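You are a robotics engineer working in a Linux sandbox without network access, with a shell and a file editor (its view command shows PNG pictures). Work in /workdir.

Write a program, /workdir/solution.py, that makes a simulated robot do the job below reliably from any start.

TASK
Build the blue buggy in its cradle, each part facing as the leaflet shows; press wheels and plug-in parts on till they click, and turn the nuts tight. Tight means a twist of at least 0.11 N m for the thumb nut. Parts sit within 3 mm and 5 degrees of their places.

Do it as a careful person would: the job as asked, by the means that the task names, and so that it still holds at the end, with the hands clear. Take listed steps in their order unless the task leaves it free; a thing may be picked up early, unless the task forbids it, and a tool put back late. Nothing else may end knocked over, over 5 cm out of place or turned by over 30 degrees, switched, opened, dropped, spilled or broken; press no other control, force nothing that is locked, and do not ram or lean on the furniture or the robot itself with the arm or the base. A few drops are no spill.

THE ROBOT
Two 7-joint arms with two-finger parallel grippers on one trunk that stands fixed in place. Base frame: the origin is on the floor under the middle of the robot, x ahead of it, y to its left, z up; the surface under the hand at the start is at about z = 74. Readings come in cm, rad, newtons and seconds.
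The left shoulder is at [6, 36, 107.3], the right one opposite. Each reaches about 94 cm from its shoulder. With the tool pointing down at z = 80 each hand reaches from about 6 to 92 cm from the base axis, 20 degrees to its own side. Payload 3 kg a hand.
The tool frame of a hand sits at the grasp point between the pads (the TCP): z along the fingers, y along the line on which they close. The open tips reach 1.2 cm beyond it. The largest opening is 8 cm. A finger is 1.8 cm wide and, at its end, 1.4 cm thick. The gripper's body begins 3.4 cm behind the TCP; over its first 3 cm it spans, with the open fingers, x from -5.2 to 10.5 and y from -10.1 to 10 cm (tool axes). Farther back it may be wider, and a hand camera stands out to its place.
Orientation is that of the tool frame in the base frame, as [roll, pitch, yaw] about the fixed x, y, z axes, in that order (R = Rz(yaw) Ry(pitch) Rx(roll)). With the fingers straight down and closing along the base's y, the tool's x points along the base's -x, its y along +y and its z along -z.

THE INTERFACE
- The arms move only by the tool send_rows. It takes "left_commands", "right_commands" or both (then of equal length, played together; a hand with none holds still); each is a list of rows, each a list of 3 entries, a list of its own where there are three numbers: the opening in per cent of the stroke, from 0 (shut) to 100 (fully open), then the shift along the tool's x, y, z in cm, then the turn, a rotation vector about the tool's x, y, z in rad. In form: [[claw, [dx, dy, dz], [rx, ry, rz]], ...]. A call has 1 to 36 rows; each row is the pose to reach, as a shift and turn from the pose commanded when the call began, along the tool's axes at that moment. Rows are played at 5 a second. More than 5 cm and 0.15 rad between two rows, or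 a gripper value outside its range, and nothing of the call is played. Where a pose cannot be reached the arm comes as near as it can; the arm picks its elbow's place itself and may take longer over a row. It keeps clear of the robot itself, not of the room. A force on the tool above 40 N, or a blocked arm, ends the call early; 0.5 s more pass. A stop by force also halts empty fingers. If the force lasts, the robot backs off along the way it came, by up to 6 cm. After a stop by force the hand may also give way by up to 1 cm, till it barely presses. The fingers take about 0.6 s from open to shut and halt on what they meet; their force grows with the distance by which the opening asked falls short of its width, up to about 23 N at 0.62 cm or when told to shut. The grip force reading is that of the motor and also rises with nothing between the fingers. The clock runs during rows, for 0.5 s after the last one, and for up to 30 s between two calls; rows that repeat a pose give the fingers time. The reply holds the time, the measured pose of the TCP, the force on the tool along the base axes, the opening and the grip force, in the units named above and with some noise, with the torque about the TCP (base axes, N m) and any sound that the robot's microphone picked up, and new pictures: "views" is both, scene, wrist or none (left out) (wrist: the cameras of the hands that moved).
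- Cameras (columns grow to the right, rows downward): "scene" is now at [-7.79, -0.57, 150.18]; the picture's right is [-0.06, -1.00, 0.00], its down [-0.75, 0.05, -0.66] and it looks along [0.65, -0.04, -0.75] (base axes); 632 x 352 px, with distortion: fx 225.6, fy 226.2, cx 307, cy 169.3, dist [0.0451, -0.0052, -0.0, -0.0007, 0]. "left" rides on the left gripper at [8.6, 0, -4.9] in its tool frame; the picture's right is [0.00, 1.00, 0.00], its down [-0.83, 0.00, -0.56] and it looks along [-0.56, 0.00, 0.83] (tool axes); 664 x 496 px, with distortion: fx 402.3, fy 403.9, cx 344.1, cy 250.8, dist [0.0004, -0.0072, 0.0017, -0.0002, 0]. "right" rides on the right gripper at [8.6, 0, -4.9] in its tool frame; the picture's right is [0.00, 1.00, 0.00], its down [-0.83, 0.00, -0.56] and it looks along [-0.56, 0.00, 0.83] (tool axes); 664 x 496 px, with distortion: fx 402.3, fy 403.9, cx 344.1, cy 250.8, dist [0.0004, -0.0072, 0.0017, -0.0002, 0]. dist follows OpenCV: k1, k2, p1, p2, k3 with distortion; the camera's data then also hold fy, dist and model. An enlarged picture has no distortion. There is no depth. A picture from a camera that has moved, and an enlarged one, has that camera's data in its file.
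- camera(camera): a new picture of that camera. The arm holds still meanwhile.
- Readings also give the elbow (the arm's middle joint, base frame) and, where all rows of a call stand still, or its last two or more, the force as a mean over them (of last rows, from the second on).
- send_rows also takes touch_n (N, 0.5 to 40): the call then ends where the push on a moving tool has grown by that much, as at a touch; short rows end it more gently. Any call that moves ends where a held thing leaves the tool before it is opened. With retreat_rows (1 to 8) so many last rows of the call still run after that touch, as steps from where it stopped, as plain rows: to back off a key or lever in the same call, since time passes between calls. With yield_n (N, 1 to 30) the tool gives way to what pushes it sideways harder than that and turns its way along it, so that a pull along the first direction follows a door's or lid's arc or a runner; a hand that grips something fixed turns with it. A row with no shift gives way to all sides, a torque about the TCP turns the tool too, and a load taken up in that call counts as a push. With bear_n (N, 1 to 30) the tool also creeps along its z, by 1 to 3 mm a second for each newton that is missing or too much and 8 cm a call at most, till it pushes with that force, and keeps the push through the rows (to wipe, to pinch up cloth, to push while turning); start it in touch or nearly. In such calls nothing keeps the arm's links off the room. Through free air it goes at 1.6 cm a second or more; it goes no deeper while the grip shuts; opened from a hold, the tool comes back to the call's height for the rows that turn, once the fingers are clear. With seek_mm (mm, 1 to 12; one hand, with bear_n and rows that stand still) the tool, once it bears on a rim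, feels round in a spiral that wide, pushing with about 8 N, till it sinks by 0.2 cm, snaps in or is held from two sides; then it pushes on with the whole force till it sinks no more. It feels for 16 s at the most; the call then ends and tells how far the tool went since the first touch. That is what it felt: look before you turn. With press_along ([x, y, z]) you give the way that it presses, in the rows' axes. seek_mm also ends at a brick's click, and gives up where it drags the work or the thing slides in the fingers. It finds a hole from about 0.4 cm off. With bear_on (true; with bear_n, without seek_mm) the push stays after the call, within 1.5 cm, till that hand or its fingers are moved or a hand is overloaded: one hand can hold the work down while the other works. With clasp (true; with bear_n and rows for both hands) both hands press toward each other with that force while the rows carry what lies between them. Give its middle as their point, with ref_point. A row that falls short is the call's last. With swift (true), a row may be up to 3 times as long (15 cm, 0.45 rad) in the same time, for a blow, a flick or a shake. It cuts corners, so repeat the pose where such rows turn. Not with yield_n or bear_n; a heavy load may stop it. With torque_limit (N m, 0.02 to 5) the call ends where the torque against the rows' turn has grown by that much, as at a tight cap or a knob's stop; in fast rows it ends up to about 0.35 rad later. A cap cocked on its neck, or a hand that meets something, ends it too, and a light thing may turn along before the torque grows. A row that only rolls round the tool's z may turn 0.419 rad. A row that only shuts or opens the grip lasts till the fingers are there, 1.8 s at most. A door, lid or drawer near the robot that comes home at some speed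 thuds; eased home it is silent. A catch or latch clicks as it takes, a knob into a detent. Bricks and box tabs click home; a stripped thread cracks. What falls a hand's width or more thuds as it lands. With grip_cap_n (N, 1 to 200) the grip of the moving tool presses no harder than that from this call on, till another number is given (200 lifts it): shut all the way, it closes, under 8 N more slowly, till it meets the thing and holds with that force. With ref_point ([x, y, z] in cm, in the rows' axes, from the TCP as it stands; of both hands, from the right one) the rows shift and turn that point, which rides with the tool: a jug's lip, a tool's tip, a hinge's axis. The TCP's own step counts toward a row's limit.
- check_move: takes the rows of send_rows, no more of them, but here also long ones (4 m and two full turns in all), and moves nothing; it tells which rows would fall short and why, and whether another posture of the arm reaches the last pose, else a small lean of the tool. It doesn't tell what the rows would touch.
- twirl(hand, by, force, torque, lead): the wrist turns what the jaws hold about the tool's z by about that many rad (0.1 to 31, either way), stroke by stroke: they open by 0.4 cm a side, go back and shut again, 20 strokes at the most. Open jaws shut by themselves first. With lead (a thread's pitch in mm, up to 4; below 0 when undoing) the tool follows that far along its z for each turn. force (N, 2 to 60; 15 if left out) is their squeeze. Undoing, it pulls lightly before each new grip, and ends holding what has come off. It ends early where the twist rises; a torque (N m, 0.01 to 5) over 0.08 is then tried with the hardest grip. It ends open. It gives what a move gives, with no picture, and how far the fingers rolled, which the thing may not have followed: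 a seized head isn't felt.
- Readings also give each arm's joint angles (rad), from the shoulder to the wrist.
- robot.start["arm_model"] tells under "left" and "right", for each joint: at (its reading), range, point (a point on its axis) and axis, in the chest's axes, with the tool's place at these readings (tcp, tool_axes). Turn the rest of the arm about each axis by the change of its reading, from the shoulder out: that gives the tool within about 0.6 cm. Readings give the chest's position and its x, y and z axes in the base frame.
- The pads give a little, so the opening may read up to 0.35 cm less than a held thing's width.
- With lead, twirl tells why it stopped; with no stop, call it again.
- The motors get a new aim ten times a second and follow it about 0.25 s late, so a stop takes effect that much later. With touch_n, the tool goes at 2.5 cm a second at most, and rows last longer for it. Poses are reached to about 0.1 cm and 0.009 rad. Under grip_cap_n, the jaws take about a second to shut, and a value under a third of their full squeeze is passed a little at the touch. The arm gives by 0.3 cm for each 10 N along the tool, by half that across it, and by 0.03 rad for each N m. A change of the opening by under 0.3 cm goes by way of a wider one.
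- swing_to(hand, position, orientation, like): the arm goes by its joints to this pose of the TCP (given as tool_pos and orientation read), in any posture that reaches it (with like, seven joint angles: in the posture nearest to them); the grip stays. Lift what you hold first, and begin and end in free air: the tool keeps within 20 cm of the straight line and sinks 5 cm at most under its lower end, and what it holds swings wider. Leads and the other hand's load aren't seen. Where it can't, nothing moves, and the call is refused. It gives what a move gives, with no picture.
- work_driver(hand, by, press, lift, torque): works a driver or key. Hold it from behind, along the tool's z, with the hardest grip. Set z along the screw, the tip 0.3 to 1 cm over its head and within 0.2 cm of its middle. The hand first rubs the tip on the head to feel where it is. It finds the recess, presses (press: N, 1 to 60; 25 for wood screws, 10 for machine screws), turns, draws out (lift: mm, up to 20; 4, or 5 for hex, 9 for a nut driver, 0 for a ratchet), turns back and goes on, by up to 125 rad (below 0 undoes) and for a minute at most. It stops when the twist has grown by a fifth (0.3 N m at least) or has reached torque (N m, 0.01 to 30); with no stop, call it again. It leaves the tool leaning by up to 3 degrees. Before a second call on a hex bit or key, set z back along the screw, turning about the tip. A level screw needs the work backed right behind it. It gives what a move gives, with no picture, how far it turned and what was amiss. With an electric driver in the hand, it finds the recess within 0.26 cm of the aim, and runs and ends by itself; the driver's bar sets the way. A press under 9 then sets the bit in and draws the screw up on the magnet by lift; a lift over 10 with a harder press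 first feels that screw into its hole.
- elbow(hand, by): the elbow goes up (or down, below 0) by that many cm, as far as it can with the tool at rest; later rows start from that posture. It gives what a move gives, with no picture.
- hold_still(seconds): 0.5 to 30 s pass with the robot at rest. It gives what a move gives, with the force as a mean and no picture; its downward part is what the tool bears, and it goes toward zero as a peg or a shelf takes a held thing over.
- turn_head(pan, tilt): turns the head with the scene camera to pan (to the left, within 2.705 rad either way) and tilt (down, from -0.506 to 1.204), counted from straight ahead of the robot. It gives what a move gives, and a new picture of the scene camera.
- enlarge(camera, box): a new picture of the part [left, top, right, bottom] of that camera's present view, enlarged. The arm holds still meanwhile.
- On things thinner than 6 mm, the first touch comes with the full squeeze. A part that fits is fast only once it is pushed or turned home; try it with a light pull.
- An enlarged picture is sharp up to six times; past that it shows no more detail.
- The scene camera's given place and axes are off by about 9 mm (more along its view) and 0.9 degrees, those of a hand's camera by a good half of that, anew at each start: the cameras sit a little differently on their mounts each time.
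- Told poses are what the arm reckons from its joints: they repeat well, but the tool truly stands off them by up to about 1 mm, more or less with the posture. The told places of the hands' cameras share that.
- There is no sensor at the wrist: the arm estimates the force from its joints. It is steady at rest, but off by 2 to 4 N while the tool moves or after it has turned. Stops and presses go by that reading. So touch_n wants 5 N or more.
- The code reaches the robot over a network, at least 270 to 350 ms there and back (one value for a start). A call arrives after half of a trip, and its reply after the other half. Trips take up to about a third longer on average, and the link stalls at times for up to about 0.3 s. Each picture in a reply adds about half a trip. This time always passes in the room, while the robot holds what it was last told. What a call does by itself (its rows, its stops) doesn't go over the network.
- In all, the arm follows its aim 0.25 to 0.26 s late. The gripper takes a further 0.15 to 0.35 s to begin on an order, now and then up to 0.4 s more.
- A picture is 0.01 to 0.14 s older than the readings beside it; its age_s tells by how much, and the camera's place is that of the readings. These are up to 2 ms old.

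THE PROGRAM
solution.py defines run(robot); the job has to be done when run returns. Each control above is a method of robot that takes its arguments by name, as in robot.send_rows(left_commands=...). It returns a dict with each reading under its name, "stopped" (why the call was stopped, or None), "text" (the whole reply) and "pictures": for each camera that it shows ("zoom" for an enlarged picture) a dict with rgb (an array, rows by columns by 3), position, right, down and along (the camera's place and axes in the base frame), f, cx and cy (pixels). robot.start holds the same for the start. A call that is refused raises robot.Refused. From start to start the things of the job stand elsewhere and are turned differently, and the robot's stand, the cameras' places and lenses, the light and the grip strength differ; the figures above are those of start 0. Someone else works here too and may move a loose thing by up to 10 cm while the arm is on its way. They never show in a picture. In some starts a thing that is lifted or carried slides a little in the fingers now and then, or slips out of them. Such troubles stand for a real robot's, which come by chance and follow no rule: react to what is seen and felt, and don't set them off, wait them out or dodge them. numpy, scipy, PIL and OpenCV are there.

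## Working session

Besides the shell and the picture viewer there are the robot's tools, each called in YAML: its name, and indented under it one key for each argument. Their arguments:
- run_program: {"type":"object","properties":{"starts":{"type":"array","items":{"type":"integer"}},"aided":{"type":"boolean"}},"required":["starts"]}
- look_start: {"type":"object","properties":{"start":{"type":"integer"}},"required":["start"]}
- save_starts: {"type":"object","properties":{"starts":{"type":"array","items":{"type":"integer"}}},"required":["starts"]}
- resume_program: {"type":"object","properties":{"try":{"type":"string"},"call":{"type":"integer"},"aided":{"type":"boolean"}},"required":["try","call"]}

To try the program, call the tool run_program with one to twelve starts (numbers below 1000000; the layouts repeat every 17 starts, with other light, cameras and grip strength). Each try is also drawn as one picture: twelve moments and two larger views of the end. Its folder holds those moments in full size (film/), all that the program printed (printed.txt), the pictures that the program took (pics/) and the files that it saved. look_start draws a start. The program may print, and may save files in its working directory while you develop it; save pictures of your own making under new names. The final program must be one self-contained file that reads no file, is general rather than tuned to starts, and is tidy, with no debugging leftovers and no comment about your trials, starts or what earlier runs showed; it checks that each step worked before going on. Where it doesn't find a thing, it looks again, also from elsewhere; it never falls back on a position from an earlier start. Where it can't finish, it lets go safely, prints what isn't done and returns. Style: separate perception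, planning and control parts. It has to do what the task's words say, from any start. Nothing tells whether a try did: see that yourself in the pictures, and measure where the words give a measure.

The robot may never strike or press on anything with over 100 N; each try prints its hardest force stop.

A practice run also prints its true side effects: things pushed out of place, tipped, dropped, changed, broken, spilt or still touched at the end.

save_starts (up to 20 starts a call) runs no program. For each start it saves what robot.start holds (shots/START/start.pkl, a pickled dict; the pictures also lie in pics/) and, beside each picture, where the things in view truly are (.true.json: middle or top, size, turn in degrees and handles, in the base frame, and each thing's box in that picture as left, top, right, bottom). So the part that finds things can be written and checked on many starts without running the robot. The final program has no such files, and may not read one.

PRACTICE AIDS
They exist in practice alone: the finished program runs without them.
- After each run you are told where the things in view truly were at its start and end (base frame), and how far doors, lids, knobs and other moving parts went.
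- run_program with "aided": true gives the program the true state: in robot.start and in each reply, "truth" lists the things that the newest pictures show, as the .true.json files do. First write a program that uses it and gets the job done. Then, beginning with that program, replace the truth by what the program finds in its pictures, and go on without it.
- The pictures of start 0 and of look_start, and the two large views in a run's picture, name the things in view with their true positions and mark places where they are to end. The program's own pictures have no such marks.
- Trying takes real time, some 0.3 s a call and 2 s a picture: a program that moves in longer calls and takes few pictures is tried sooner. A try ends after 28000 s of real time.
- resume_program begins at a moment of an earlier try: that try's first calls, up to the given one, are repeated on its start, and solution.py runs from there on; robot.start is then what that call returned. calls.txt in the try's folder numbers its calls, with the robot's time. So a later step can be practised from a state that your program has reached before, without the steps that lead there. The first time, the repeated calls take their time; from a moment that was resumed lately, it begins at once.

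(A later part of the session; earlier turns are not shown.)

```bash
cd /workdir; cat src/e_planning.py
```

```text
@functools.cache
def hand_points(least, most):
    """Rows of a point on the hand and the room it needs, with the fingers sweeping between two gaps."""
    rows = [np.c_[PALM.skin, np.full(len(PALM.skin), 0.45)]]
    for z, side in itertools.product(np.linspace(1.2, -3.4, 12), SIDES):
        x, y = np.meshgrid(np.linspace(-0.9, 0.9, 6), np.linspace(least / 2, most / 2 + finger_thickness(z), 6))
        rim = (z > 1) | (np.abs(x) == x.max()) | (y == y.min()) | (y == y.max())
        rows.append(np.c_[x[rim], side * y[rim], np.tile([z, 0.1], (rim.sum(), 1))])
    return np.vstack(rows)


def room(tool, points, bodies, limits=(-1, 4)):
    """The least distance from points on the hand to the bodies, in multiples of what they need, within limits."""
    least, needs, points = limits[1], points[:, 3], tool[:3, :3] @ points[:, :3].T + tool[:3, 3:]
    poses = np.array([body.pose for body in bodies])
    corners = poses[:, :3, :3] @ [body.shape.corners.T for body in bodies] + poses[:, :3, 3:]
    gaps = np.maximum(corners.min(2) - points.max(1), points.min(1) - corners.max(2)).max(1)
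    for k in np.flatnonzero(gaps < least * needs.max()):
        shape, local = bodies[k].shape, poses[k, :3, :3].T @ (points - poses[k, :3, 3:])
        near = np.maximum(shape.low[:, None] - local, local - shape.high[:, None]).max(0) < least * needs
        if near.any():
            least = min(least, (shape.distance(local.T[near]) / needs[near]).min())
            if least < limits[0]:
                return limits[0]
    return least


@dataclass(eq=False)
class Grip:
    """A tool pose in a part's axes."""
    pose: np.ndarray
    width: float
    cost: float = 0.0


@functools.cache
def grips(kind):
    """All the ways to hold a part, but for those that its symmetry gives."""
    found, part = [], [Body(kind.shape, np.eye(4))]
    for pinch, side in itertools.product(kind.pinches, SIDES if len(kind.twins) == 1 else [1]):
        closing, approach = side * pinch.axis, Y if pinch.axis[2] else -Z
        square = pose(np.c_[np.cross(closing, approach), closing, approach], pinch.centre)
        pads = [np.array(list(itertools.product(np.linspace(-0.75, 0.75, 11), [s * pinch.width / 2], np.linspace(-0.9, 1.05, 14))))
                for s in SIDES]
        for step in range(32):
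            anchors = [(0, bite, pinch.bites[0] - bite) for bite in pinch.bites]
            anchors += [(0.55 * s, 0.33, 0.5) for s in SIDES if step % 8 in (2, 3, 4, 5, 6)]
            for aside, bite, cost in anchors:
                T = square @ turn(Y * step * np.pi / 16) @ shift((aside, 0, bite - 1.2))
                if (room(T, hand_points(pinch.width + 0.3, pinch.width + 0.7), part) >= 1
                        and all(np.sum(kind.shape.distance(apply(T, pad)) < 0.08) > 1 for pad in pads)):
                    found.append(Grip(T, pinch.width, pinch.cost + cost))
    return found


def pinch_at(skin, x, tip):
    """The bounds in y between which pads at x, with their tips at that z, would hold these points firmly, or None."""
    inner, outer = (skin[(np.abs(skin[:, 0] - x) < 0.9 + margin) & (skin[:, 2] < tip + margin)] for margin in (-0.25, 0.15))
    bounds = outer[:, 1].min(), outer[:, 1].max()
    first, second = (inner[np.abs(inner[:, 1] - bound) < 0.04, ::2] for bound in bounds)
    askew = np.linalg.norm(first[:, None] - second, axis=2).min(initial=np.inf)
    return bounds if askew < 0.15 * np.ptp(bounds) and 0.6 < np.ptp(bounds) < 7 else None


def makeshift_grips(part):
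    """Holds from above at any edge or corner of a part, good enough to lift it out of a tight place."""
    found, axes = [], np.concatenate((part.pose @ part.kind.twins)[:, :3, :3], 1).T
    axes = np.unique(np.r_[axes, -axes].round(3), axis=0)
    for closing, lean in itertools.product(unit(axes[np.abs(axes[:, 2]) < 0.3]), np.radians(range(-45, 50, 15))):
        approach = unit(closing[2] * closing - Z)
        frame = pose(np.c_[np.cross(closing, approach), closing, approach], part.middle) @ turn(lean * Y)
        skin = apply(inverse(frame), part.skin)
        for x, bite in itertools.product(np.linspace(skin[:, 0].min() - 0.3, skin[:, 0].max() + 0.3, 9), (1.4, 0.95, 0.6, 0.35)):
            tip = skin[np.abs(skin[:, 0] - x) < 0.9, 2].min() + bite
            if bounds := pinch_at(skin, x, tip):
                tool = frame @ shift((x, np.mean(bounds), tip - 1.2))
                found.append(Grip(inverse(part.pose) @ tool, round(np.ptp(bounds), 1), 0.3 * abs(x) + 0.3 / bite))
    return found


@dataclass(eq=False)
class Stance:
    """A hand at a tool pose, the arm's posture there, and how far the fingers open. It is false if there is none."""
    hand: str = None
    tool: np.ndarray = None
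    joints: np.ndarray = None
    cost: float = np.inf
    grip: Grip = None
    opening: float = 8.0

    def __bool__(self):
        return bool(np.isfinite(self.cost))


class Access:
    """The ways in which one hand can take or leave a part at any one of several poses."""

    TAKING, LEAVING = (1.4, 0.7), (0.9, 0.45)

    def __init__(self, planner, hand, poses, holds, obstacles, costs=0.0, part=None, seat=None, sideways=0 * Z):
        self.planner, self.hand, self.holds, self.obstacles, self.part, self.seat = planner, hand, holds, obstacles, part, seat
        self.plays, self.sideways = self.TAKING if part else self.LEAVING, sideways
        self.tools = np.asarray(poses)[None] @ np.array([grip.pose for grip in holds])[:, None]
        lean = np.arccos(np.clip(-self.tools[..., 2, 2], -1, 1))
        level, low_camera = np.abs(self.tools[..., 2, 1]) < 0.65, np.maximum(0, -self.tools[..., 2, 0])
        self.costs = np.where((lean < 72 * DEG) & level, lean ** 2 + low_camera ** 2 + costs, np.inf)
        self.bounds = self.costs.min(1)
        self.joints, self.unsolved = np.zeros((*self.costs.shape, 7)), np.isfinite(self.costs)
        self.best = functools.cache(self.choose)

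    def solve(self, index):
        """Works out the arm's postures for one of the grips, and for its neighbours in the same go."""
        rows, columns = np.nonzero(self.unsolved)
        batch = np.argsort(np.abs(rows - index))[:120]
        batch = rows[batch], columns[batch]
        self.joints[batch], strain = self.planner.postures(self.hand, self.tools[batch])
        lifts = self.planner.linkages[self.hand].descend(shift(6 * Z) @ self.tools[batch], self.joints[batch], quick=True)[1]
        self.costs[batch] += strain + np.where(lifts, 0, 1.5 if self.part else np.inf)
        self.unsolved[batch] = False

    def choose(self, index):
        """The best stance for one of the grips."""
        if self.unsolved[index].any():
            self.solve(index)
        grip, tools, costs, best = self.holds[index], self.tools[index], self.costs[index], Stance()
        for k in np.argsort(costs):
            for rank, play in enumerate(self.plays):
                if costs[k] + 0.4 * rank < best.cost - 0.05:
                    opening = min(8, grip.width + play)
                    free = self.free_way(tools[k], hand_points(grip.width + 0.1, opening))
                    cost = costs[k] + 0.4 * rank + 0.12 * (4 - free) ** 2
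                    if free > 1 and cost < best.cost and self.planner.eased(self.hand, above(tools[k], 7), self.joints[index, k]):
                        best = Stance(self.hand, tools[k], self.joints[index, k], cost, grip, opening)
        return best

    def free_way(self, tool, points):
        """The least room that the hand has at a pose and on its way out and up from there."""
        free, out = 4, shift(self.sideways) @ tool
        for T in [tool] + [above(out, height) for height in (0, 2, 5) if height or self.sideways.any()]:
            if free > 1:
                free = room(T, points, self.obstacles, (1, free))
        return free


def above(tool, distance):
    """The pose that far up from a tool pose, going square to the line on which the fingers close."""
    return shift(distance * unit(Z - tool[2, 1] * tool[:3, 1])) @ tool


@dataclass
class Move:
    """A part's way from where it lies to a seat, or to a free spot if there is no seat."""
    part: Part = None
    take: Stance = None
    leave: Stance = None
    seat: np.ndarray = None
    cost: float = np.inf
    give: Stance = None
    receive: Stance = None

    def __bool__(self):
        return self.part is not None


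class Planner:
    """Chooses grips, postures, viewpoints and routes."""

    def __init__(self, start, world):
        self.linkages = {hand: Linkage(start, hand) for hand in HANDS}
        self.world, self.tried, self.rests = world, [], {}
        self.rests = {hand: self.resting(hand) for hand in HANDS}

    def obstacles(self, without=None):
        return [Body(SURROUNDS, self.world.board)] + self.world.bodies(without)

    def limb_room(self, hand, joints):
        """For rows of joint angles, how far the middle of the arm stays from tall things."""
        limbs = self.linkages[hand].limbs(joints)
        tall = [Body(TRUNK, np.eye(4)), Body(SURROUNDS, self.world.board), *self.world.leaflet]
        tall += [Body(HAND_BOUNDS, rest.tool) for rest in self.rests.values() if rest.hand != hand]
        return np.min([body.distance(limbs.reshape(-1, 3)).reshape(limbs.shape[:2]) for body in tall], (0, 2))

    def postures(self, hand, tools):
        """Joint angles for tool poses, with costs that grow near walls and near poses that were tried before."""
        joints, costs = self.linkages[hand].solve(tools)
        free = self.limb_room(hand, joints)
        costs += np.where(free < 8, np.inf, 0.2 * np.maximum(0, 12 - free))
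        costs += 0.03 * np.maximum(0, -HANDS[hand] * tools[:, 1, 3] - 8)
        for tried in self.tried:
            if tried.hand == hand:
                costs += 2 * np.exp(-np.sum(((tools - tried.tool) * [2, 2, 2, 0.4]) ** 2, (-2, -1)))
        return joints, costs

    def takings(self, parts, makeshift=False):
        holds = [makeshift_grips(part) if makeshift else grips(part.kind) for part in parts]
        return [Access(self, hand, part.pose @ part.kind.twins[:1 if makeshift else None], some, self.obstacles(part), part=part)
                for part, some in zip(parts, holds) if some for hand in HANDS]

    def seating(self, hand, kind, seat, without):
        access = Access(self, hand, self.world.chassis @ seat @ kind.twins, grips(kind), self.obstacles(without),
                        seat=seat, sideways=self.world.outward(kind, seat) * [1.5, 1.5, 0])
        if kind.joint == 'screws':
            askew = [grip.pose[2, 2] > -np.cos(8 * DEG) for grip in grips(kind)]
            access.costs[askew] = access.bounds[askew] = np.inf
        return access

    def setting_down(self, hand, kind, holds=None, without=None, turned=np.eye(4), side=None, lift=0):
        """Access to the freest spot on one side of the board, for a part that is to stand there, upright or turned."""
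        spot, poses, costs = self.world.free_spot(kind.shape.radius, side or HANDS[hand], without) + lift * Z, [], []
        tilts = [0 * X] + [22.5 * DEG * axis for axis in (X, -X, Y, -Y) if kind.squat]
        for tilt, spin in itertools.product(tilts, spins(12)):
            T = spin @ turn(tilt) @ turned @ shift(-kind.shape.middle)
            poses.append(shift(spot - Z * apply(T, kind.shape.skin)[:, 2].min()) @ T)
            costs.append(2 * np.linalg.norm(tilt))
        return Access(self, hand, poses, holds or grips(kind), self.obstacles(without), costs)

    def way_down(self, hand, load, grip):
        """A stance in which a hand gets rid of its load: upright if it can, and from as low as it can."""
        turns = np.eye(4), lying(load), pose(load.pose[:3, :3]), pose((OVER @ inverse(grip.pose))[:3, :3])
        for lift, turned in itertools.product((0, 0.5, 1.2, 2.5), turns):
            stances = (self.setting_down(hand, load.kind, [grip], None, turned, side, lift).best(0) for side in SIDES)
            if stance := cheapest(stances):
                return stance
        return Stance()

    def carry(self, takes, leaves, active=None):
        """The best move in which one hand takes a part and leaves it."""
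        queue, best = [], Move()
        for take, leave in itertools.product(takes, leaves):
            if take.hand == leave.hand:
                extras = np.array([grip.cost + 0.15 * (take.hand != active) for grip in take.holds])
                bounds = take.bounds + leave.bounds + extras
                queue += [(bounds[k], extras[k], k, take, leave) for k in np.flatnonzero(np.isfinite(bounds))]
        for bound, extra, k, take, leave in sorted(queue, key=lambda entry: entry[0]):
            if bound > 0.7 * best.cost - 0.2:
                break
            cost = extra + leave.best(k).cost
            if cost + take.bounds[k] < best.cost and cost + take.best(k).cost < best.cost:
                best = Move(take.part, take.best(k), leave.best(k), leave.seat, cost + take.best(k).cost)
        return best

    def to_free_spot(self, takes, side=None, upright=False):
        return cheapest([Move()] + [
            self.carry([take], [self.setting_down(take.hand, take.part.kind, take.holds, take.part,
                                                  np.eye(4) if upright else lying(take.part), side)]) for take in takes])

    def out_of_the_way(self, parts):
        """A move that brings one of these parts to a free spot, by whatever grip."""
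        return self.to_free_spot(self.takings(parts)) or self.to_free_spot(self.takings(parts, makeshift=True))

    def from_hand_to_hand(self, takes, leaves):
        """A move in which one hand takes a part and the other leaves it."""
        for take, leave in itertools.product(takes, leaves):
            if take.hand == leave.hand:
                continue
            firsts = [stance for stance in map(take.best, range(len(take.holds))) if stance.cost < 4]
            seconds = [stance for stance in map(leave.best, range(len(leave.holds) * bool(firsts))) if stance.cost < 4]
            twins = take.part.kind.twins
            pairs = [(a.cost + a.grip.cost + b.cost + b.grip.cost + facing[2, 2], a, b, facing)
                     for a, b in itertools.product(firsts, seconds)
                     for facing in inverse(a.grip.pose) @ twins[::max(1, len(twins) // 8)] @ b.grip.pose if facing[2, 2] < 0.05]
            for cost, a, b, facing in sorted(pairs, key=lambda pair: pair[0])[:8000]:
                giving = [Body(fingers(a.grip.width), np.eye(4)), Body(fingers(a.grip.width + 1), np.eye(4)), Body(PALM, np.eye(4))]
                points = hand_points(b.grip.width, b.grip.width + 1.2)
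                if all(room(facing @ shift(-back * Z), points, giving, (1.5, 2)) > 1.5 for back in (0, 2, 5)):
                    give, receive = self.meeting(a, b, facing)
                    if give:
                        return Move(take.part, a, b, leave.seat, cost, give, receive)
        return Move()

    def meeting(self, take, leave, facing):
        """Stances in mid air at which the taker stands to the giver as facing says."""
        side = HANDS[take.hand]
        place = shift((min(48, self.world.board[0, 3] + 3), 0, TABLE_HEIGHT + 31))
        tools = np.concatenate([place @ turn(-side * heading * Z) @ turn((np.pi / 2 + dip) * Y) @ spins(16)
                                for heading in np.radians([50, 70, 90]) for dip in np.radians([0, 20, 45])])
        (first, a), (second, b) = self.postures(take.hand, tools), self.postures(leave.hand, tools @ facing)
        limbs = self.linkages[take.hand].limbs(first)[:, None] - self.linkages[leave.hand].limbs(second)[:, :, None]
        costs = (a + b + 0.3 * np.maximum(0, 22 - np.linalg.norm(limbs, axis=-1).min((1, 2)))
                 + 5 * np.maximum(0, (tools @ facing)[:, 2, 2]) + tools[:, 2, 1] ** 4 + (tools @ facing)[:, 2, 1] ** 4)
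        k = costs.argmin()
        return (Stance(take.hand, tools[k], first[k], costs[k], take.grip, take.grip.width + 1),
                Stance(leave.hand, tools[k] @ facing, second[k], costs[k], leave.grip, min(8, leave.grip.width + 1.2)))

    def onward(self, parts, seats, active=None):
        """The simplest move that brings one of these like parts to one of the seats, or nearer to that."""
        kind, takes = parts[0].kind, self.takings(parts)
        leaves = [self.seating(hand, kind, seat, parts[0] if len(parts) == 1 else None) for seat in seats for hand in HANDS]
        direct = self.carry(takes, leaves, active)
        if direct.cost < 6:
            return direct
        standing = {side: Part(kind.shape, shift(self.world.free_spot(kind.shape.radius, side) - Z * kind.shape.low[2]), kind)
                    for side in SIDES}
        costs = {side: self.carry(self.takings([there]), leaves).cost + 0.03 * np.linalg.norm(parts[0].middle - there.middle)
                 for side, there in standing.items()}
        side = min(costs, key=costs.get)
        if costs[side] >= direct.cost - 2:
            return direct
        return (self.to_free_spot(takes, side, upright=True)
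                or self.from_hand_to_hand(takes, leaves + [self.setting_down(hand, kind) for hand in HANDS])
                or direct or self.to_free_spot(takes, side))

    def clearing(self, parts, seats):
        """A move that takes away a loose part which keeps the hands from these parts or from their seats."""
        bare = copy.copy(self)
        bare.world = copy.copy(self.world)
        bare.world.loose = []
        move = bare.onward(parts[:1], seats)
        stances = [stance for stance in (move.take, move.leave) if stance]
        return self.out_of_the_way([part for part in self.world.loose if part is not move.part and any(
            room(stance.tool, hand_points(stance.grip.width, stance.opening), [part]) < 2 for stance in stances)])

    def next_move(self, parts, seats, active=None):
        """What to do next for one kind of part. What lies on the buggy or before a seat comes first."""
        kind = parts[0].kind
        hindrances = self.world.hindrances(kind, seats)
        parts = [part for part in parts if part in hindrances][:1] or parts
        return (self.out_of_the_way([part for part in hindrances if part.kind is not kind])
                or self.onward(parts, seats, active) or self.clearing(parts, seats) or self.out_of_the_way(parts))

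    def viewpoint(self, hand, target, heading, elevation, distance, leeway=1.0):
        """A stance from which the hand's camera looks at a point about as asked, and sees it."""
        tools, costs = [], []
        for aside, up, back in itertools.product(np.arange(-6, 6) * 30 * DEG, (0, 12 * DEG, -10 * DEG), (0, 6)):
            aim = turn((heading + aside) * Z) @ turn((np.pi / 2 + elevation + up) * Y) @ turn(np.pi / 2 * Z)
            tools.append(shift(target) @ aim @ shift(-(distance + back) * Z) @ inverse(CAMERA_MOUNT))
            costs.append((aside / leeway) ** 2 + 2 * abs(up) + back / 15)
        tools = np.array(tools)
        joints, strain = self.postures(hand, tools)
        others = [body for body in self.world.bodies() if body.distance(target[None])[0] > 0.4]
        sight = unit((tools @ CAMERA_MOUNT)[:, :3, 3] - target)
        costs = strain + costs + 2 * (first_hits(others, target, sight)[0] < distance)
        for k in np.argsort(costs)[:np.isfinite(costs).sum()]:
            if room(tools[k], hand_points(8, 8) + [0, 0, 0, 2.5], self.obstacles()) >= 1:
                return Stance(hand, tools[k], joints[k], costs[k])
        return Stance()

    def resting(self, hand):
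        """A stance out of the other arm's way."""
        tools = np.array([shift((31, y * HANDS[hand], TABLE_HEIGHT + 44)) @ turn(np.pi * Y) for y in (47, 43, 39, 35, 31)])
        joints, costs = self.postures(hand, tools)
        free = Body(SURROUNDS, self.world.board).distance(tools[:, :3, 3])
        k = np.argmin(costs + 0.3 * np.arange(len(tools)) + np.maximum(0, 17 - free))
        return Stance(hand, tools[k], joints[k], costs[k])

    def aloft(self, tool, points):
        """The tool pose, raised if need be till these points on the hand are well over the parts and the buggy."""
        points = apply(tool, points[:, :3])
        top = max(body.corners[:, 2].max() for body in self.world.buggy + self.world.loose)
        over_buggy = np.abs(points[:, :2] - self.world.chassis[:2, 3]).max(1) < 11
        return shift(Z * np.max(np.where(over_buggy, top + 2.5, self.world.board[2, 3] + 3.3) - points[:, 2], initial=0)) @ tool

    def eased(self, hand, tool, joints):
        """A stance at a tool pose, near the given posture. It leans away from the shoulder if the folded arm needs that."""
        linkage = self.linkages[hand]
        axis = unit(np.cross(Z, tool[:3, 3] - linkage.points[0]))
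        tools = stirred(tool, 0 * Z, np.outer(np.radians(range(0, 40, 6)), np.r_[0, 0, 0, axis]))
        joints, reached = linkage.descend(tools, np.tile(joints, (len(tools), 1)), quick=True)
        k = reached.argmax()
        return Stance(hand, tools[k], joints[k], 0 if reached[k] else np.inf)

    def swings(self, hand, start, goal, points, obstacles):
        """Postures along the direct swing to a goal, or None if these points on the hand or the arm would not pass."""
        path = np.linspace(start, goal, 5 + 2 * int(np.abs(goal - start) @ [4, 4, 3, 3, 2, 2, 1.5]))
        tools, limb_room = self.linkages[hand].forward(path)[0], self.limb_room(hand, path)
        if limb_room.min() < min(7, limb_room[0] - 0.5, limb_room[-1] - 0.5):
            return None
        wide = points + [0, 0, 0, 1.7]
        least = min(1, *(room(tool, wide, obstacles) - 0.15 for tool in tools[[0, -1]]))
        if any(room(tool, wide, obstacles, (-1, 1)) < least for tool in tools[1:-1]):
            return None

        def legs(first, last):
            tips = tools[first:last + 1, :3, 3]
            line = np.linspace(tips[0], tips[-1], len(tips))
            if np.abs(tips - line).max() < 12 and tips[:, 2].min() > line[:, 2].min() - 3.5:
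                return [path[last]]
            return legs(first, (first + last) // 2) + legs((first + last) // 2, last)

        return legs(0, len(path) - 1)

    def route(self, hand, start, goal, points, others):
        """Postures by which an arm swings to a goal, by way of higher or nearer poses if need be, or None."""
        linkage, obstacles = self.linkages[hand], self.obstacles() + others
        if direct := self.swings(hand, start, goal, points, obstacles):
            return direct
        guesses = np.linspace(start, goal, 3)[[1, 0, 2]]
        ends = linkage.forward(guesses)[0]
        ends[0, :3, 3] = ends[1:, :3, 3].mean(0)
        hub = np.array([38, 15 * HANDS[hand], TABLE_HEIGHT + 32])
        vias, reached = linkage.descend(np.array([shift(share * (hub - tool[:3, 3]) + lift * Z) @ tool
                                                  for share, lift in ((0, 6), (0.3, 0), (0.6, 0), (1, 0)) for tool in ends]),
                                        np.tile(guesses, (4, 1)))
        unvisited, routes = dict(enumerate(vias[reached])), [[start]]
        for route in routes:
            for key, via in list(unvisited.items()):
                if there := self.swings(hand, route[-1], via, points, obstacles):
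                    if onward := self.swings(hand, unvisited.pop(key), goal, points, obstacles):
                        return route[1:] + there + onward
                    routes.append(route + there)
        return None


def cheapest(options):
    return min(options, key=lambda option: option.cost)


def lying(part):
    """The turn of a part as it would lie flat, the same way up as now."""
    twin = max(part.kind.twins, key=lambda twin: np.abs((part.pose @ twin)[2, :3]).max())
    return pose(levelled(part.shape, part.pose @ twin)[:3, :3]) @ twin.T
```

```bash
cd /workdir; cat src/b_kit.py src/d_kinematics.py
```

```text
# ======================================================================================
# The kit
# ======================================================================================
# A part's axes are those that it has on the finished buggy: x to the rear and z up. Seats
# are given from the middle of the top of the chassis plate.

# A paint, relative to the grey mat under the same light: log brightness, its spread,
# (R - G) and (G - B) as shares of R + G + B, and the spread of its saturation.
PAINTS = {
    'mat': (-0.03, 0.16, 0.002, 0.003, 0.008), 'wood': (0.13, 0.22, 0.103, 0.106, 0.008),
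    'paper': (0.42, 0.3, 0.031, 0.03, 0.02), 'white': (0.1, 0.45, 0.042, 0.045, 0.02),
    'black': (-1.45, 0.5, 0.008, -0.01, 0.01), 'steel': (-0.1, 0.45, 0.026, 0.02, 0.02),
    'yellow': (-0.12, 0.4, 0.123, 0.3, 0.03), 'brass': (-0.25, 0.45, 0.148, 0.257, 0.02),
    'red': (-0.42, 0.32, 0.35, 0.03, 0.11), 'green': (-0.72, 0.35, -0.18, 0.18, 0.08),
    'teal': (-0.55, 0.4, -0.22, 0.03, 0.04), 'blue': (-0.1, 0.25, -0.14, -0.208, 0.03),
    'amber': (0.38, 0.22, 0.062, 0.14, 0.035)}
PAINT_NAMES = list(PAINTS)
SIDES = (1, -1)
POSTS = [(x, y) for x in (5.8, -5.8) for y in (3.6, -3.6)]
TABLE_HEIGHT = 74.0
TABLE_LEVEL, BOARD_LEVEL, DECK_LEVEL = -4.4, -2.6, 4.2

TABLE = Shape([block((-20, 50), 62, (TABLE_LEVEL - 3, TABLE_LEVEL), 'wood')])
SURROUNDS = Shape([block(90, (65, 90), 90, 'wood'), block(90, (-90, -63), (-9, 28), 'wood')])
BOARD = Shape(
    [block((-15, 17), 34, (BOARD_LEVEL - 0.02, BOARD_LEVEL), 'mat'),
     block((-15, 17), 34, (TABLE_LEVEL, BOARD_LEVEL - 0.02), 'wood', outlined=False)], 1.5)
CRADLE = Shape(
    [block(6.6, 3.6, (BOARD_LEVEL, -0.4), 'wood')]
    + [block((7.2 * s, 7.7 * s), 1.5, (BOARD_LEVEL, 0), 'wood') for s in SIDES]
    + [block((2.05, 4.45), (5 * s, 5.5 * s), (BOARD_LEVEL, 0), 'wood') for s in SIDES], 0.6)
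PEGS = Shape([rod(x, y, (BOARD_LEVEL, BOARD_LEVEL + 0.8), 0.24, 'wood')
              for x, y in [(-7.5, 21), (-7.5, -21), *itertools.product((1.5, 6.5), (24, 28.5))]])
LEAFLET = Shape([block((0, 0.3), 21, (0.4, 30.1), 'paper'), block((0, 2), 20, (0.4, 27), 'paper', outlined=False)], 1.5)
LEAFLET_FOOT = Shape([block((0, 0.3), 21, (0.4, 4), 'paper'), block((0.1, 0.2), 25, (-3, 4), 'wood')])
LEAFLET_BASE = Shape([block((0, 16), 21.3, (0, 0.3), 'paper')])
LEAFLET_LEAN = turn(29.5 * DEG * Y)

CHASSIS = Shape(
    [block(7, 4.8, (-0.4, 0), 'blue', fillet=0.08), block((-6.2, -5.55), 0.3, (0, 0.02), 'white', outlined=False)]
    + [rod(x, y, (-0.2, 5.2), 0.23, 'steel', fillet=0.15) for x, y in POSTS]
    + [solid for s in SIDES for solid in (
        block(4.91, (1.26 * s, 1.5 * s), (0, 0.8), 'black'),
        block((4.66 * s, 4.91 * s), 1.5, (0, 0.8), 'black'),
        block((-4.0, -0.1), (2.27 * s, 2.57 * s), (0, 1.48), 'black'),
        block((-4.0, -0.1), (4.58 * s, 4.8 * s), (0, 0.6), 'black'),
        block((-4.26, -3.96), (2.27 * s, 4.8 * s), (0, 0.9), 'black'),
        block((2.55, 2.85), (2.27 * s, 4.8 * s), (0, 0.9), 'black'))], 0.5)
DECK = Shape(
    [block(7, 4.8, (-0.4, 0), 'blue', fillet=0.06), block((-3.8, -3.35), 0.25, (0, 0.02), 'white', outlined=False),
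     block((-0.9, 2.9), 0.7, (0, 0.5), 'black'), block((-0.5, 2.5), 0.4, (0.5, 1.1), 'black'),
     block((-6.1, -5.5), 1, (0, 0.6), 'black')]
    + [block(1.8, (4.0 * s, 4.4 * s), (0, 0.6), 'black') for s in SIDES]
    + [block((-3.7, 1.9), (2.87 * s, 4.27 * s), (-1.95, -0.4), 'black') for s in SIDES]
    + [rod(x, y, (0, 0.005), 0.29, 'black') for x, y in POSTS], 0.5)
MOTOR = Shape(
    [block((-3.2, 0.6), 0.95, 1.1, 'yellow', fillet=0.2), block((0.6, 2.7), 0.8, 1, 'steel', fillet=0.45),
     block((2.7, 3.2), 0.7, 0.9, 'black', fillet=0.2),
     rod(-2.1, (0.95, 1.35), 0, 0.43, 'yellow'), rod(-2.1, (1.25, 2.15), 0, 0.27, 'white', fillet=0.1)], 0.3)
BATTERY = Shape([block(4.6, 1.2, 1.65, 'white', fillet=0.25)], 0.4)
SPACER = Shape([rod(0, 0, (-1.9, 1.9), 0.6, 'white'), rod(0, 0, (-1.905, 1.905), 0.27, 'black')], 0.2)
NUT = Shape([rod(0, 0, (0.3, 1.2), 1, 'brass'), rod(0, 0, (0, 0.3), 0.6, 'brass'),
             rod(0, 0, (1, 1.205), 0.28, 'black'), rod(0, 0, (-0.005, 0.2), 0.33, 'black')], 0.2)
WHEEL = Shape([rod(0, 0, (0.4, 1.4), 2.9, 'black'), rod(0, 0, (0.395, 1.405), 2.4, 'yellow'),
               rod(0, 0, (1, 1.41), 0.6, 'black'), rod(0, 0, (0, 0.4), 0.65, 'yellow'),
               rod(0, 0, (-0.005, 0.2), 0.33, 'black')], 0.35)
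COMPUTER = Shape(
    [block(3.3, 2.1, (0.8, 0.96), 'green'), block((1.95, 3.25), 0.7, (0.96, 1.7), 'steel'),
     block((-1.8, 1.0), 0.6, (0.96, 1.4), 'black'), block((-1.5, 0.7), 0.3, (1.4, 2.0), 'black'),
     block((-3, -2.1), 0.55, (0.96, 1.1), 'black'), block(1.74, 0.64, (0.1, 0.8), 'black')]
    + [block((-3.1, 1.9), (1.82 * s, 2.1 * s), (0.96, 1.8), 'black') for s in SIDES]
    + [rod(2.9 * a, 1.7 * b, (0, 0.8), 0.21, 'brass') for a in SIDES for b in SIDES], 0.3)
DRIVER = Shape(
    [block(2.2, 1.7, (0.8, 0.96), 'red'), block((-2.05, -1.35), 1.2, (0.96, 1.8), 'blue'),
     block(0.8, 0.8, (0.96, 2.3), 'steel'), block(1.38, 0.58, (0, 0.8), 'black')]
    + [rod(1.6, 0.9 * s, (0.96, 1.7), 0.32, 'black') for s in SIDES], 0.25)
SENSOR = Shape(
    [block(0.45, 2.2, (0.8, 2.9), 'teal', fillet=0.1), block((-0.78, 0.58), 1.38, (0, 0.8), 'black')]
    + [solid for s in SIDES for solid in (rod((-1.05, -0.45), 1.25 * s, 1.85, 0.75, 'steel'),
                                          rod((-1.06, -1), 1.25 * s, 1.85, 0.6, 'black'))], 0.25)
STRIP = Shape(
    [block(2.8, 0.55, (0.8, 1.6), 'white', fillet=0.12), block(2.18, 0.58, (0, 0.8), 'white')]
    + [block((x - 0.25, x + 0.25), 0.25, (1.6, 1.63), 'amber', outlined=False) for x in (-2.1, -0.7, 0.7, 2.1)], 0.25)


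@dataclass
class Pinch:
    """A spot at which the pads can take a part, and how far past that spot the fingertips may reach."""
    centre: tuple
    axis: np.ndarray
    width: float
    bites: tuple
    cost: float = 0.0


def spins(count):
    """Evenly spaced turns about z."""
    return np.array([turn(Z * 2 * np.pi * k / count) for k in range(count)])


@dataclass(eq=False)
class Kind:
    """A kind of part: how it looks, where the fingers may take it and how it goes on.

    travel is the length over which it goes home and thread the last of that, which takes turning.
    twins are the turns that leave it as it is. A squat part rights itself if it is set down askew.
    lettering is the height of the print on the sides of a part that has no other up and down.
    """
    name: str
    shape: Shape
    paint: str
    seats: list
    pinches: list
    travel: float
    joint: str = 'rests'
    twins: np.ndarray = field(default_factory=lambda: spins(1))
    squat: bool = False
    lettering: float = 0.0
    thread: float = 0.0

    def outward(self, seat):
        """The direction in which the part would come off a seat."""
        return seat[:3, 2] if abs(seat[2, 2]) < 0.5 else Z


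OVER = turn(np.pi * X)
ROUND = spins(24)
KINDS = [
    Kind('motor', MOTOR, 'yellow', [shift((-0.705, 3.575, 1.1)), shift((-0.705, -3.575, 1.1)) @ OVER],
         [Pinch((x, 0, 0.85 * s), Y, 1.9, (0.3, 0.13), cost) for x, cost in ((-2.2, 0.1), (-1.1, 0), (-0.3, 0.1)) for s in SIDES]
         + [Pinch((0, 0, 0), X, 6.4, (0.5,), 0.5), Pinch((-1.1, 0, 0), Z, 2.2, (0.5,), 0.5)],
         1.5, squat=True),
    Kind('battery', BATTERY, 'white', [shift((0, 0, 1.65))],
         [Pinch((x, 0, 1.15 * s), Y, 2.4, (0.4, 0.2), 0.15 * abs(x)) for x in (0, 2, -2) for s in SIDES]
         + [Pinch((2 * s, 0, 0), Z, 3.3, (0.6,), 0.3) for s in SIDES],
         2.3, twins=spins(2), lettering=0.3),
    Kind('spacer', SPACER, 'white', [shift((x, y, 1.9)) for x, y in POSTS],
         [Pinch((0, 0, 1.2), Y, 1.2, (0.8, 0.4))],
         5.2, twins=np.r_[ROUND, ROUND @ OVER]),
    Kind('deck', DECK, 'blue', [shift((0, 0, DECK_LEVEL))],
         [Pinch((x, 0, 0.3), Y, 1.4, (0.15,), 0.3 * x) for x in (0.1, 1.1, 2.1)] + [Pinch((1, 0, 0.3), X, 3.8, (0.15,), 0.6)]
         + [Pinch((0, 3.57 * s, -1.3), Y, 1.4, (0.5,), 0.5) for s in SIDES],
         1.6),
    Kind('nut', NUT, 'brass', [shift((x, y, DECK_LEVEL)) for x, y in POSTS],
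         [Pinch((0, 0, 0.75), Y, 2, (0.45, 0.2, -0.03))],
         1.0, 'screws', ROUND, squat=True, thread=0.48),
    Kind('wheel', WHEEL, 'yellow', [shift((-2.805, 4.9 * s, 1.1)) @ turn(-s * np.pi / 2 * X) for s in SIDES],
         [Pinch((0, 0, 0.9), Y, 5.8, (0.55, 0.35))],
         0.85, 'clicks', ROUND, squat=True),
    Kind('computer', COMPUTER, 'green', [shift((1, 0, 4.7))],
         [Pinch((0, 0, 1.35), Y, 4.2, (0.6, 0.3)), Pinch((0, 0, 0.9), X, 6.6, (0.5,), 0.6)],
         0.6, 'clicks', squat=True),
    Kind('driver', DRIVER, 'red', [shift((0.6, 0, 6.1))],
         [Pinch((0, 0, 1.8), Y, 1.6, (0.5, 0.25)), Pinch((0, 0, 0.88), Y, 3.4, (0.25,), 0.5),
          Pinch((0, 0, 0.88), X, 4.4, (0.3,), 0.5), Pinch((0, 0, 0.35), Y, 1.16, (0.25,), 0.2)],
         0.6, 'clicks'),
    Kind('sensor', SENSOR, 'teal', [shift((-5.7, 0, 4.25))],
         [Pinch((-0.05, 0, 2.2), Y, 4.4, (0.65, 0.4)), Pinch((-0.3, 0, 2), X, 1.5, (0.7,), 0.6)],
         0.6, 'clicks'),
    Kind('strip', STRIP, 'white', [shift((0, 4.2 * s, 4.25)) for s in SIDES],
         [Pinch((x, 0, 1.15), Y, 1.16, (0.5, 0.25), 0.3 * abs(x)) for x in (0, 2, -2)]
         + [Pinch((0, 0, 1.23), X, 5.6, (0.5,), 0.3)],
         0.6, 'clicks', spins(2), squat=True)]


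def finger_thickness(z):
    return np.interp(z, (-2.9, 1.2), (2.65, 1.4))


@functools.cache
def fingers(gap):
    """The two fingers in the tool frame, that far apart."""
    return Shape([block(0.9, (gap / 2 * s, (gap / 2 + finger_thickness(np.mean(z))) * s), z, 'black')
                  for s in SIDES for z in ((0.4, 1.2), (-1.2, 0.4), (-3.4, -1.2))])


PALM = Shape([block(1.9, 10.1, (-9.5, -3.4), 'white'), block((-5.2, -1.9), 1.6, (-8.2, -4.6), 'black'),
              block((7.6, 10.5), 1.4, (-8, -4.5), 'black'), block((1.9, 7.6), 0.6, (-8, -6), 'black'),
              rod(0, 0, (-16, -9.5), 5, 'white')], 1.0)
TRUNK = Shape([rod(0, 0, (0, 160), 10.5, 'white')])
HAND_BOUNDS = Shape([block((-7, 10.5), 10, (-35, 1.2), 'white')])
CAMERA_MOUNT = shift((8.6, 0, -4.9)) @ turn(-34.2 * DEG * Y) @ turn(90 * DEG * Z)


# ======================================================================================
# Planning
# ======================================================================================

HANDS = {'left': 1, 'right': -1}


class Linkage:
    """The kinematics of one arm. It prefers postures with the elbow straight up."""

    MARGIN = 0.1

    def __init__(self, start, hand):
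        model = start['arm_model'][hand]
        chest = pose(np.transpose(start['chest axes']), start['chest position'])
        self.zero = np.array(model['at'])
        self.lowest, self.highest = np.transpose(model['range']) + [[self.MARGIN], [-self.MARGIN]]
        self.points = apply(chest, model['point'])
        self.axes = unit(model['axis'] @ chest[:3, :3].T)
        axes = Rotation.from_matrix(chest[:3, :3] @ np.transpose(model['tool_axes']))
        self.tool = pose(axes.as_matrix(), apply(chest, model['tcp']))

    def forward(self, joints):
        """Tool poses, joint points and joint axes for rows of joint angles."""
        R, p = np.tile(np.eye(3), (len(joints), 1, 1)), np.zeros((len(joints), 3))
        points, axes = [], []
        for point, axis, angle in zip(self.points, self.axes, (joints - self.zero).T[:, :, None, None]):
            points.append(R @ point + p)
            axes.append(R @ axis)
            K = np.cross(np.eye(3), axis)
            R = R @ (np.eye(3) + np.sin(angle) * K + (1 - np.cos(angle)) * (K @ K))
            p = points[-1] - R @ point
        tools = np.tile(np.eye(4), (len(joints), 1, 1))
        tools[:, :3, :3], tools[:, :3, 3] = R, p
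        return tools @ self.tool, np.stack(points, 1), np.stack(axes, 1)

    def descend(self, targets, joints, quick=False):
        """Joint angles near the given ones that reach the targets, and whether they do."""
        for posture_weight in ([] if quick else [4] * 14 + [0.5] * 4) + [0] * 6:
            tools, points, axes = self.forward(joints)
            twist = Rotation.from_matrix(targets[:, :3, :3] @ tools[:, :3, :3].transpose(0, 2, 1)).as_rotvec()
            error = np.c_[targets[:, :3, 3] - tools[:, :3, 3], 25 * twist]
            J = np.concatenate([np.cross(axes, tools[:, None, :3, 3] - points), 25 * axes], 2)
            pull = posture_weight ** 2 * np.eye(7)[2]
            step = np.linalg.solve(J @ J.transpose(0, 2, 1) + np.diag(pull + 4),
                                   J @ error[:, :, None] - (pull * joints)[:, :, None])[:, :, 0]
            step /= np.maximum(1, np.abs(step).max(1, keepdims=True) / 0.5)
            joints = np.clip(joints + step, self.lowest, self.highest)
        return joints, np.linalg.norm(error, axis=1) < 0.15

    def solve(self, targets):
        """For each tool pose the easiest posture and its strain (infinite where there is none)."""
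        targets = np.reshape(targets, (-1, 4, 4))
        guesses = np.tile([[0, 0.3, 0, 2.1, roll, 0.9, 0] for roll in (0, 1.4, -1.4)], (len(targets), 1))
        wanted = np.repeat(targets, 3, 0)
        reach = wanted[:, :3, 3] - 20 * wanted[:, :3, 2] - self.points[0]
        guesses[:, 0] = np.arctan2(reach[:, 1], reach[:, 0]) * self.axes[0, 2]
        tools, _, axes = self.forward(guesses)
        have, want = tools[:, :3, :2].transpose(0, 2, 1), wanted[:, :3, :2].transpose(0, 2, 1)
        spin = np.arctan2(dot(np.cross(have, want).sum(1), axes[:, 6]), dot(have, want).sum(1))
        middle = (self.lowest + self.highest) / 2
        guesses[:, 6] = (spin - middle[6] + np.pi) % (2 * np.pi) - np.pi + middle[6]
        joints, reached = self.descend(wanted, np.clip(guesses, self.lowest, self.highest))
        room = np.minimum(joints - self.lowest, self.highest - joints)
        strain = (joints ** 2 @ [0, 0, 1, 0, 0.15, 0, 0.03] + 2 * np.maximum(0, 0.35 - room).sum(1)
                  + 3 * np.maximum(0, 0.3 - joints[:, 5]) + 2 * np.maximum(0, 1 - joints[:, 3]))
        strain = np.where(reached, strain, np.inf).reshape(-1, 3)
        return joints.reshape(-1, 3, 7)[np.arange(len(targets)), strain.argmin(1)], strain.min(1)

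    def limbs(self, joints):
        """Points along the middle of the arm, from the elbow to the hand, for rows of joint angles."""
        tools, points, _ = self.forward(np.atleast_2d(joints))
        tips, along = tools[:, :3, 3], tools[:, :3, 2]
        forearm = [points[:, 3] + share * (points[:, 4] - points[:, 3]) for share in np.linspace(0, 1, 6)]
        return np.stack(forearm + [tips - back * along for back in (25, 19, 13)], 1)
```

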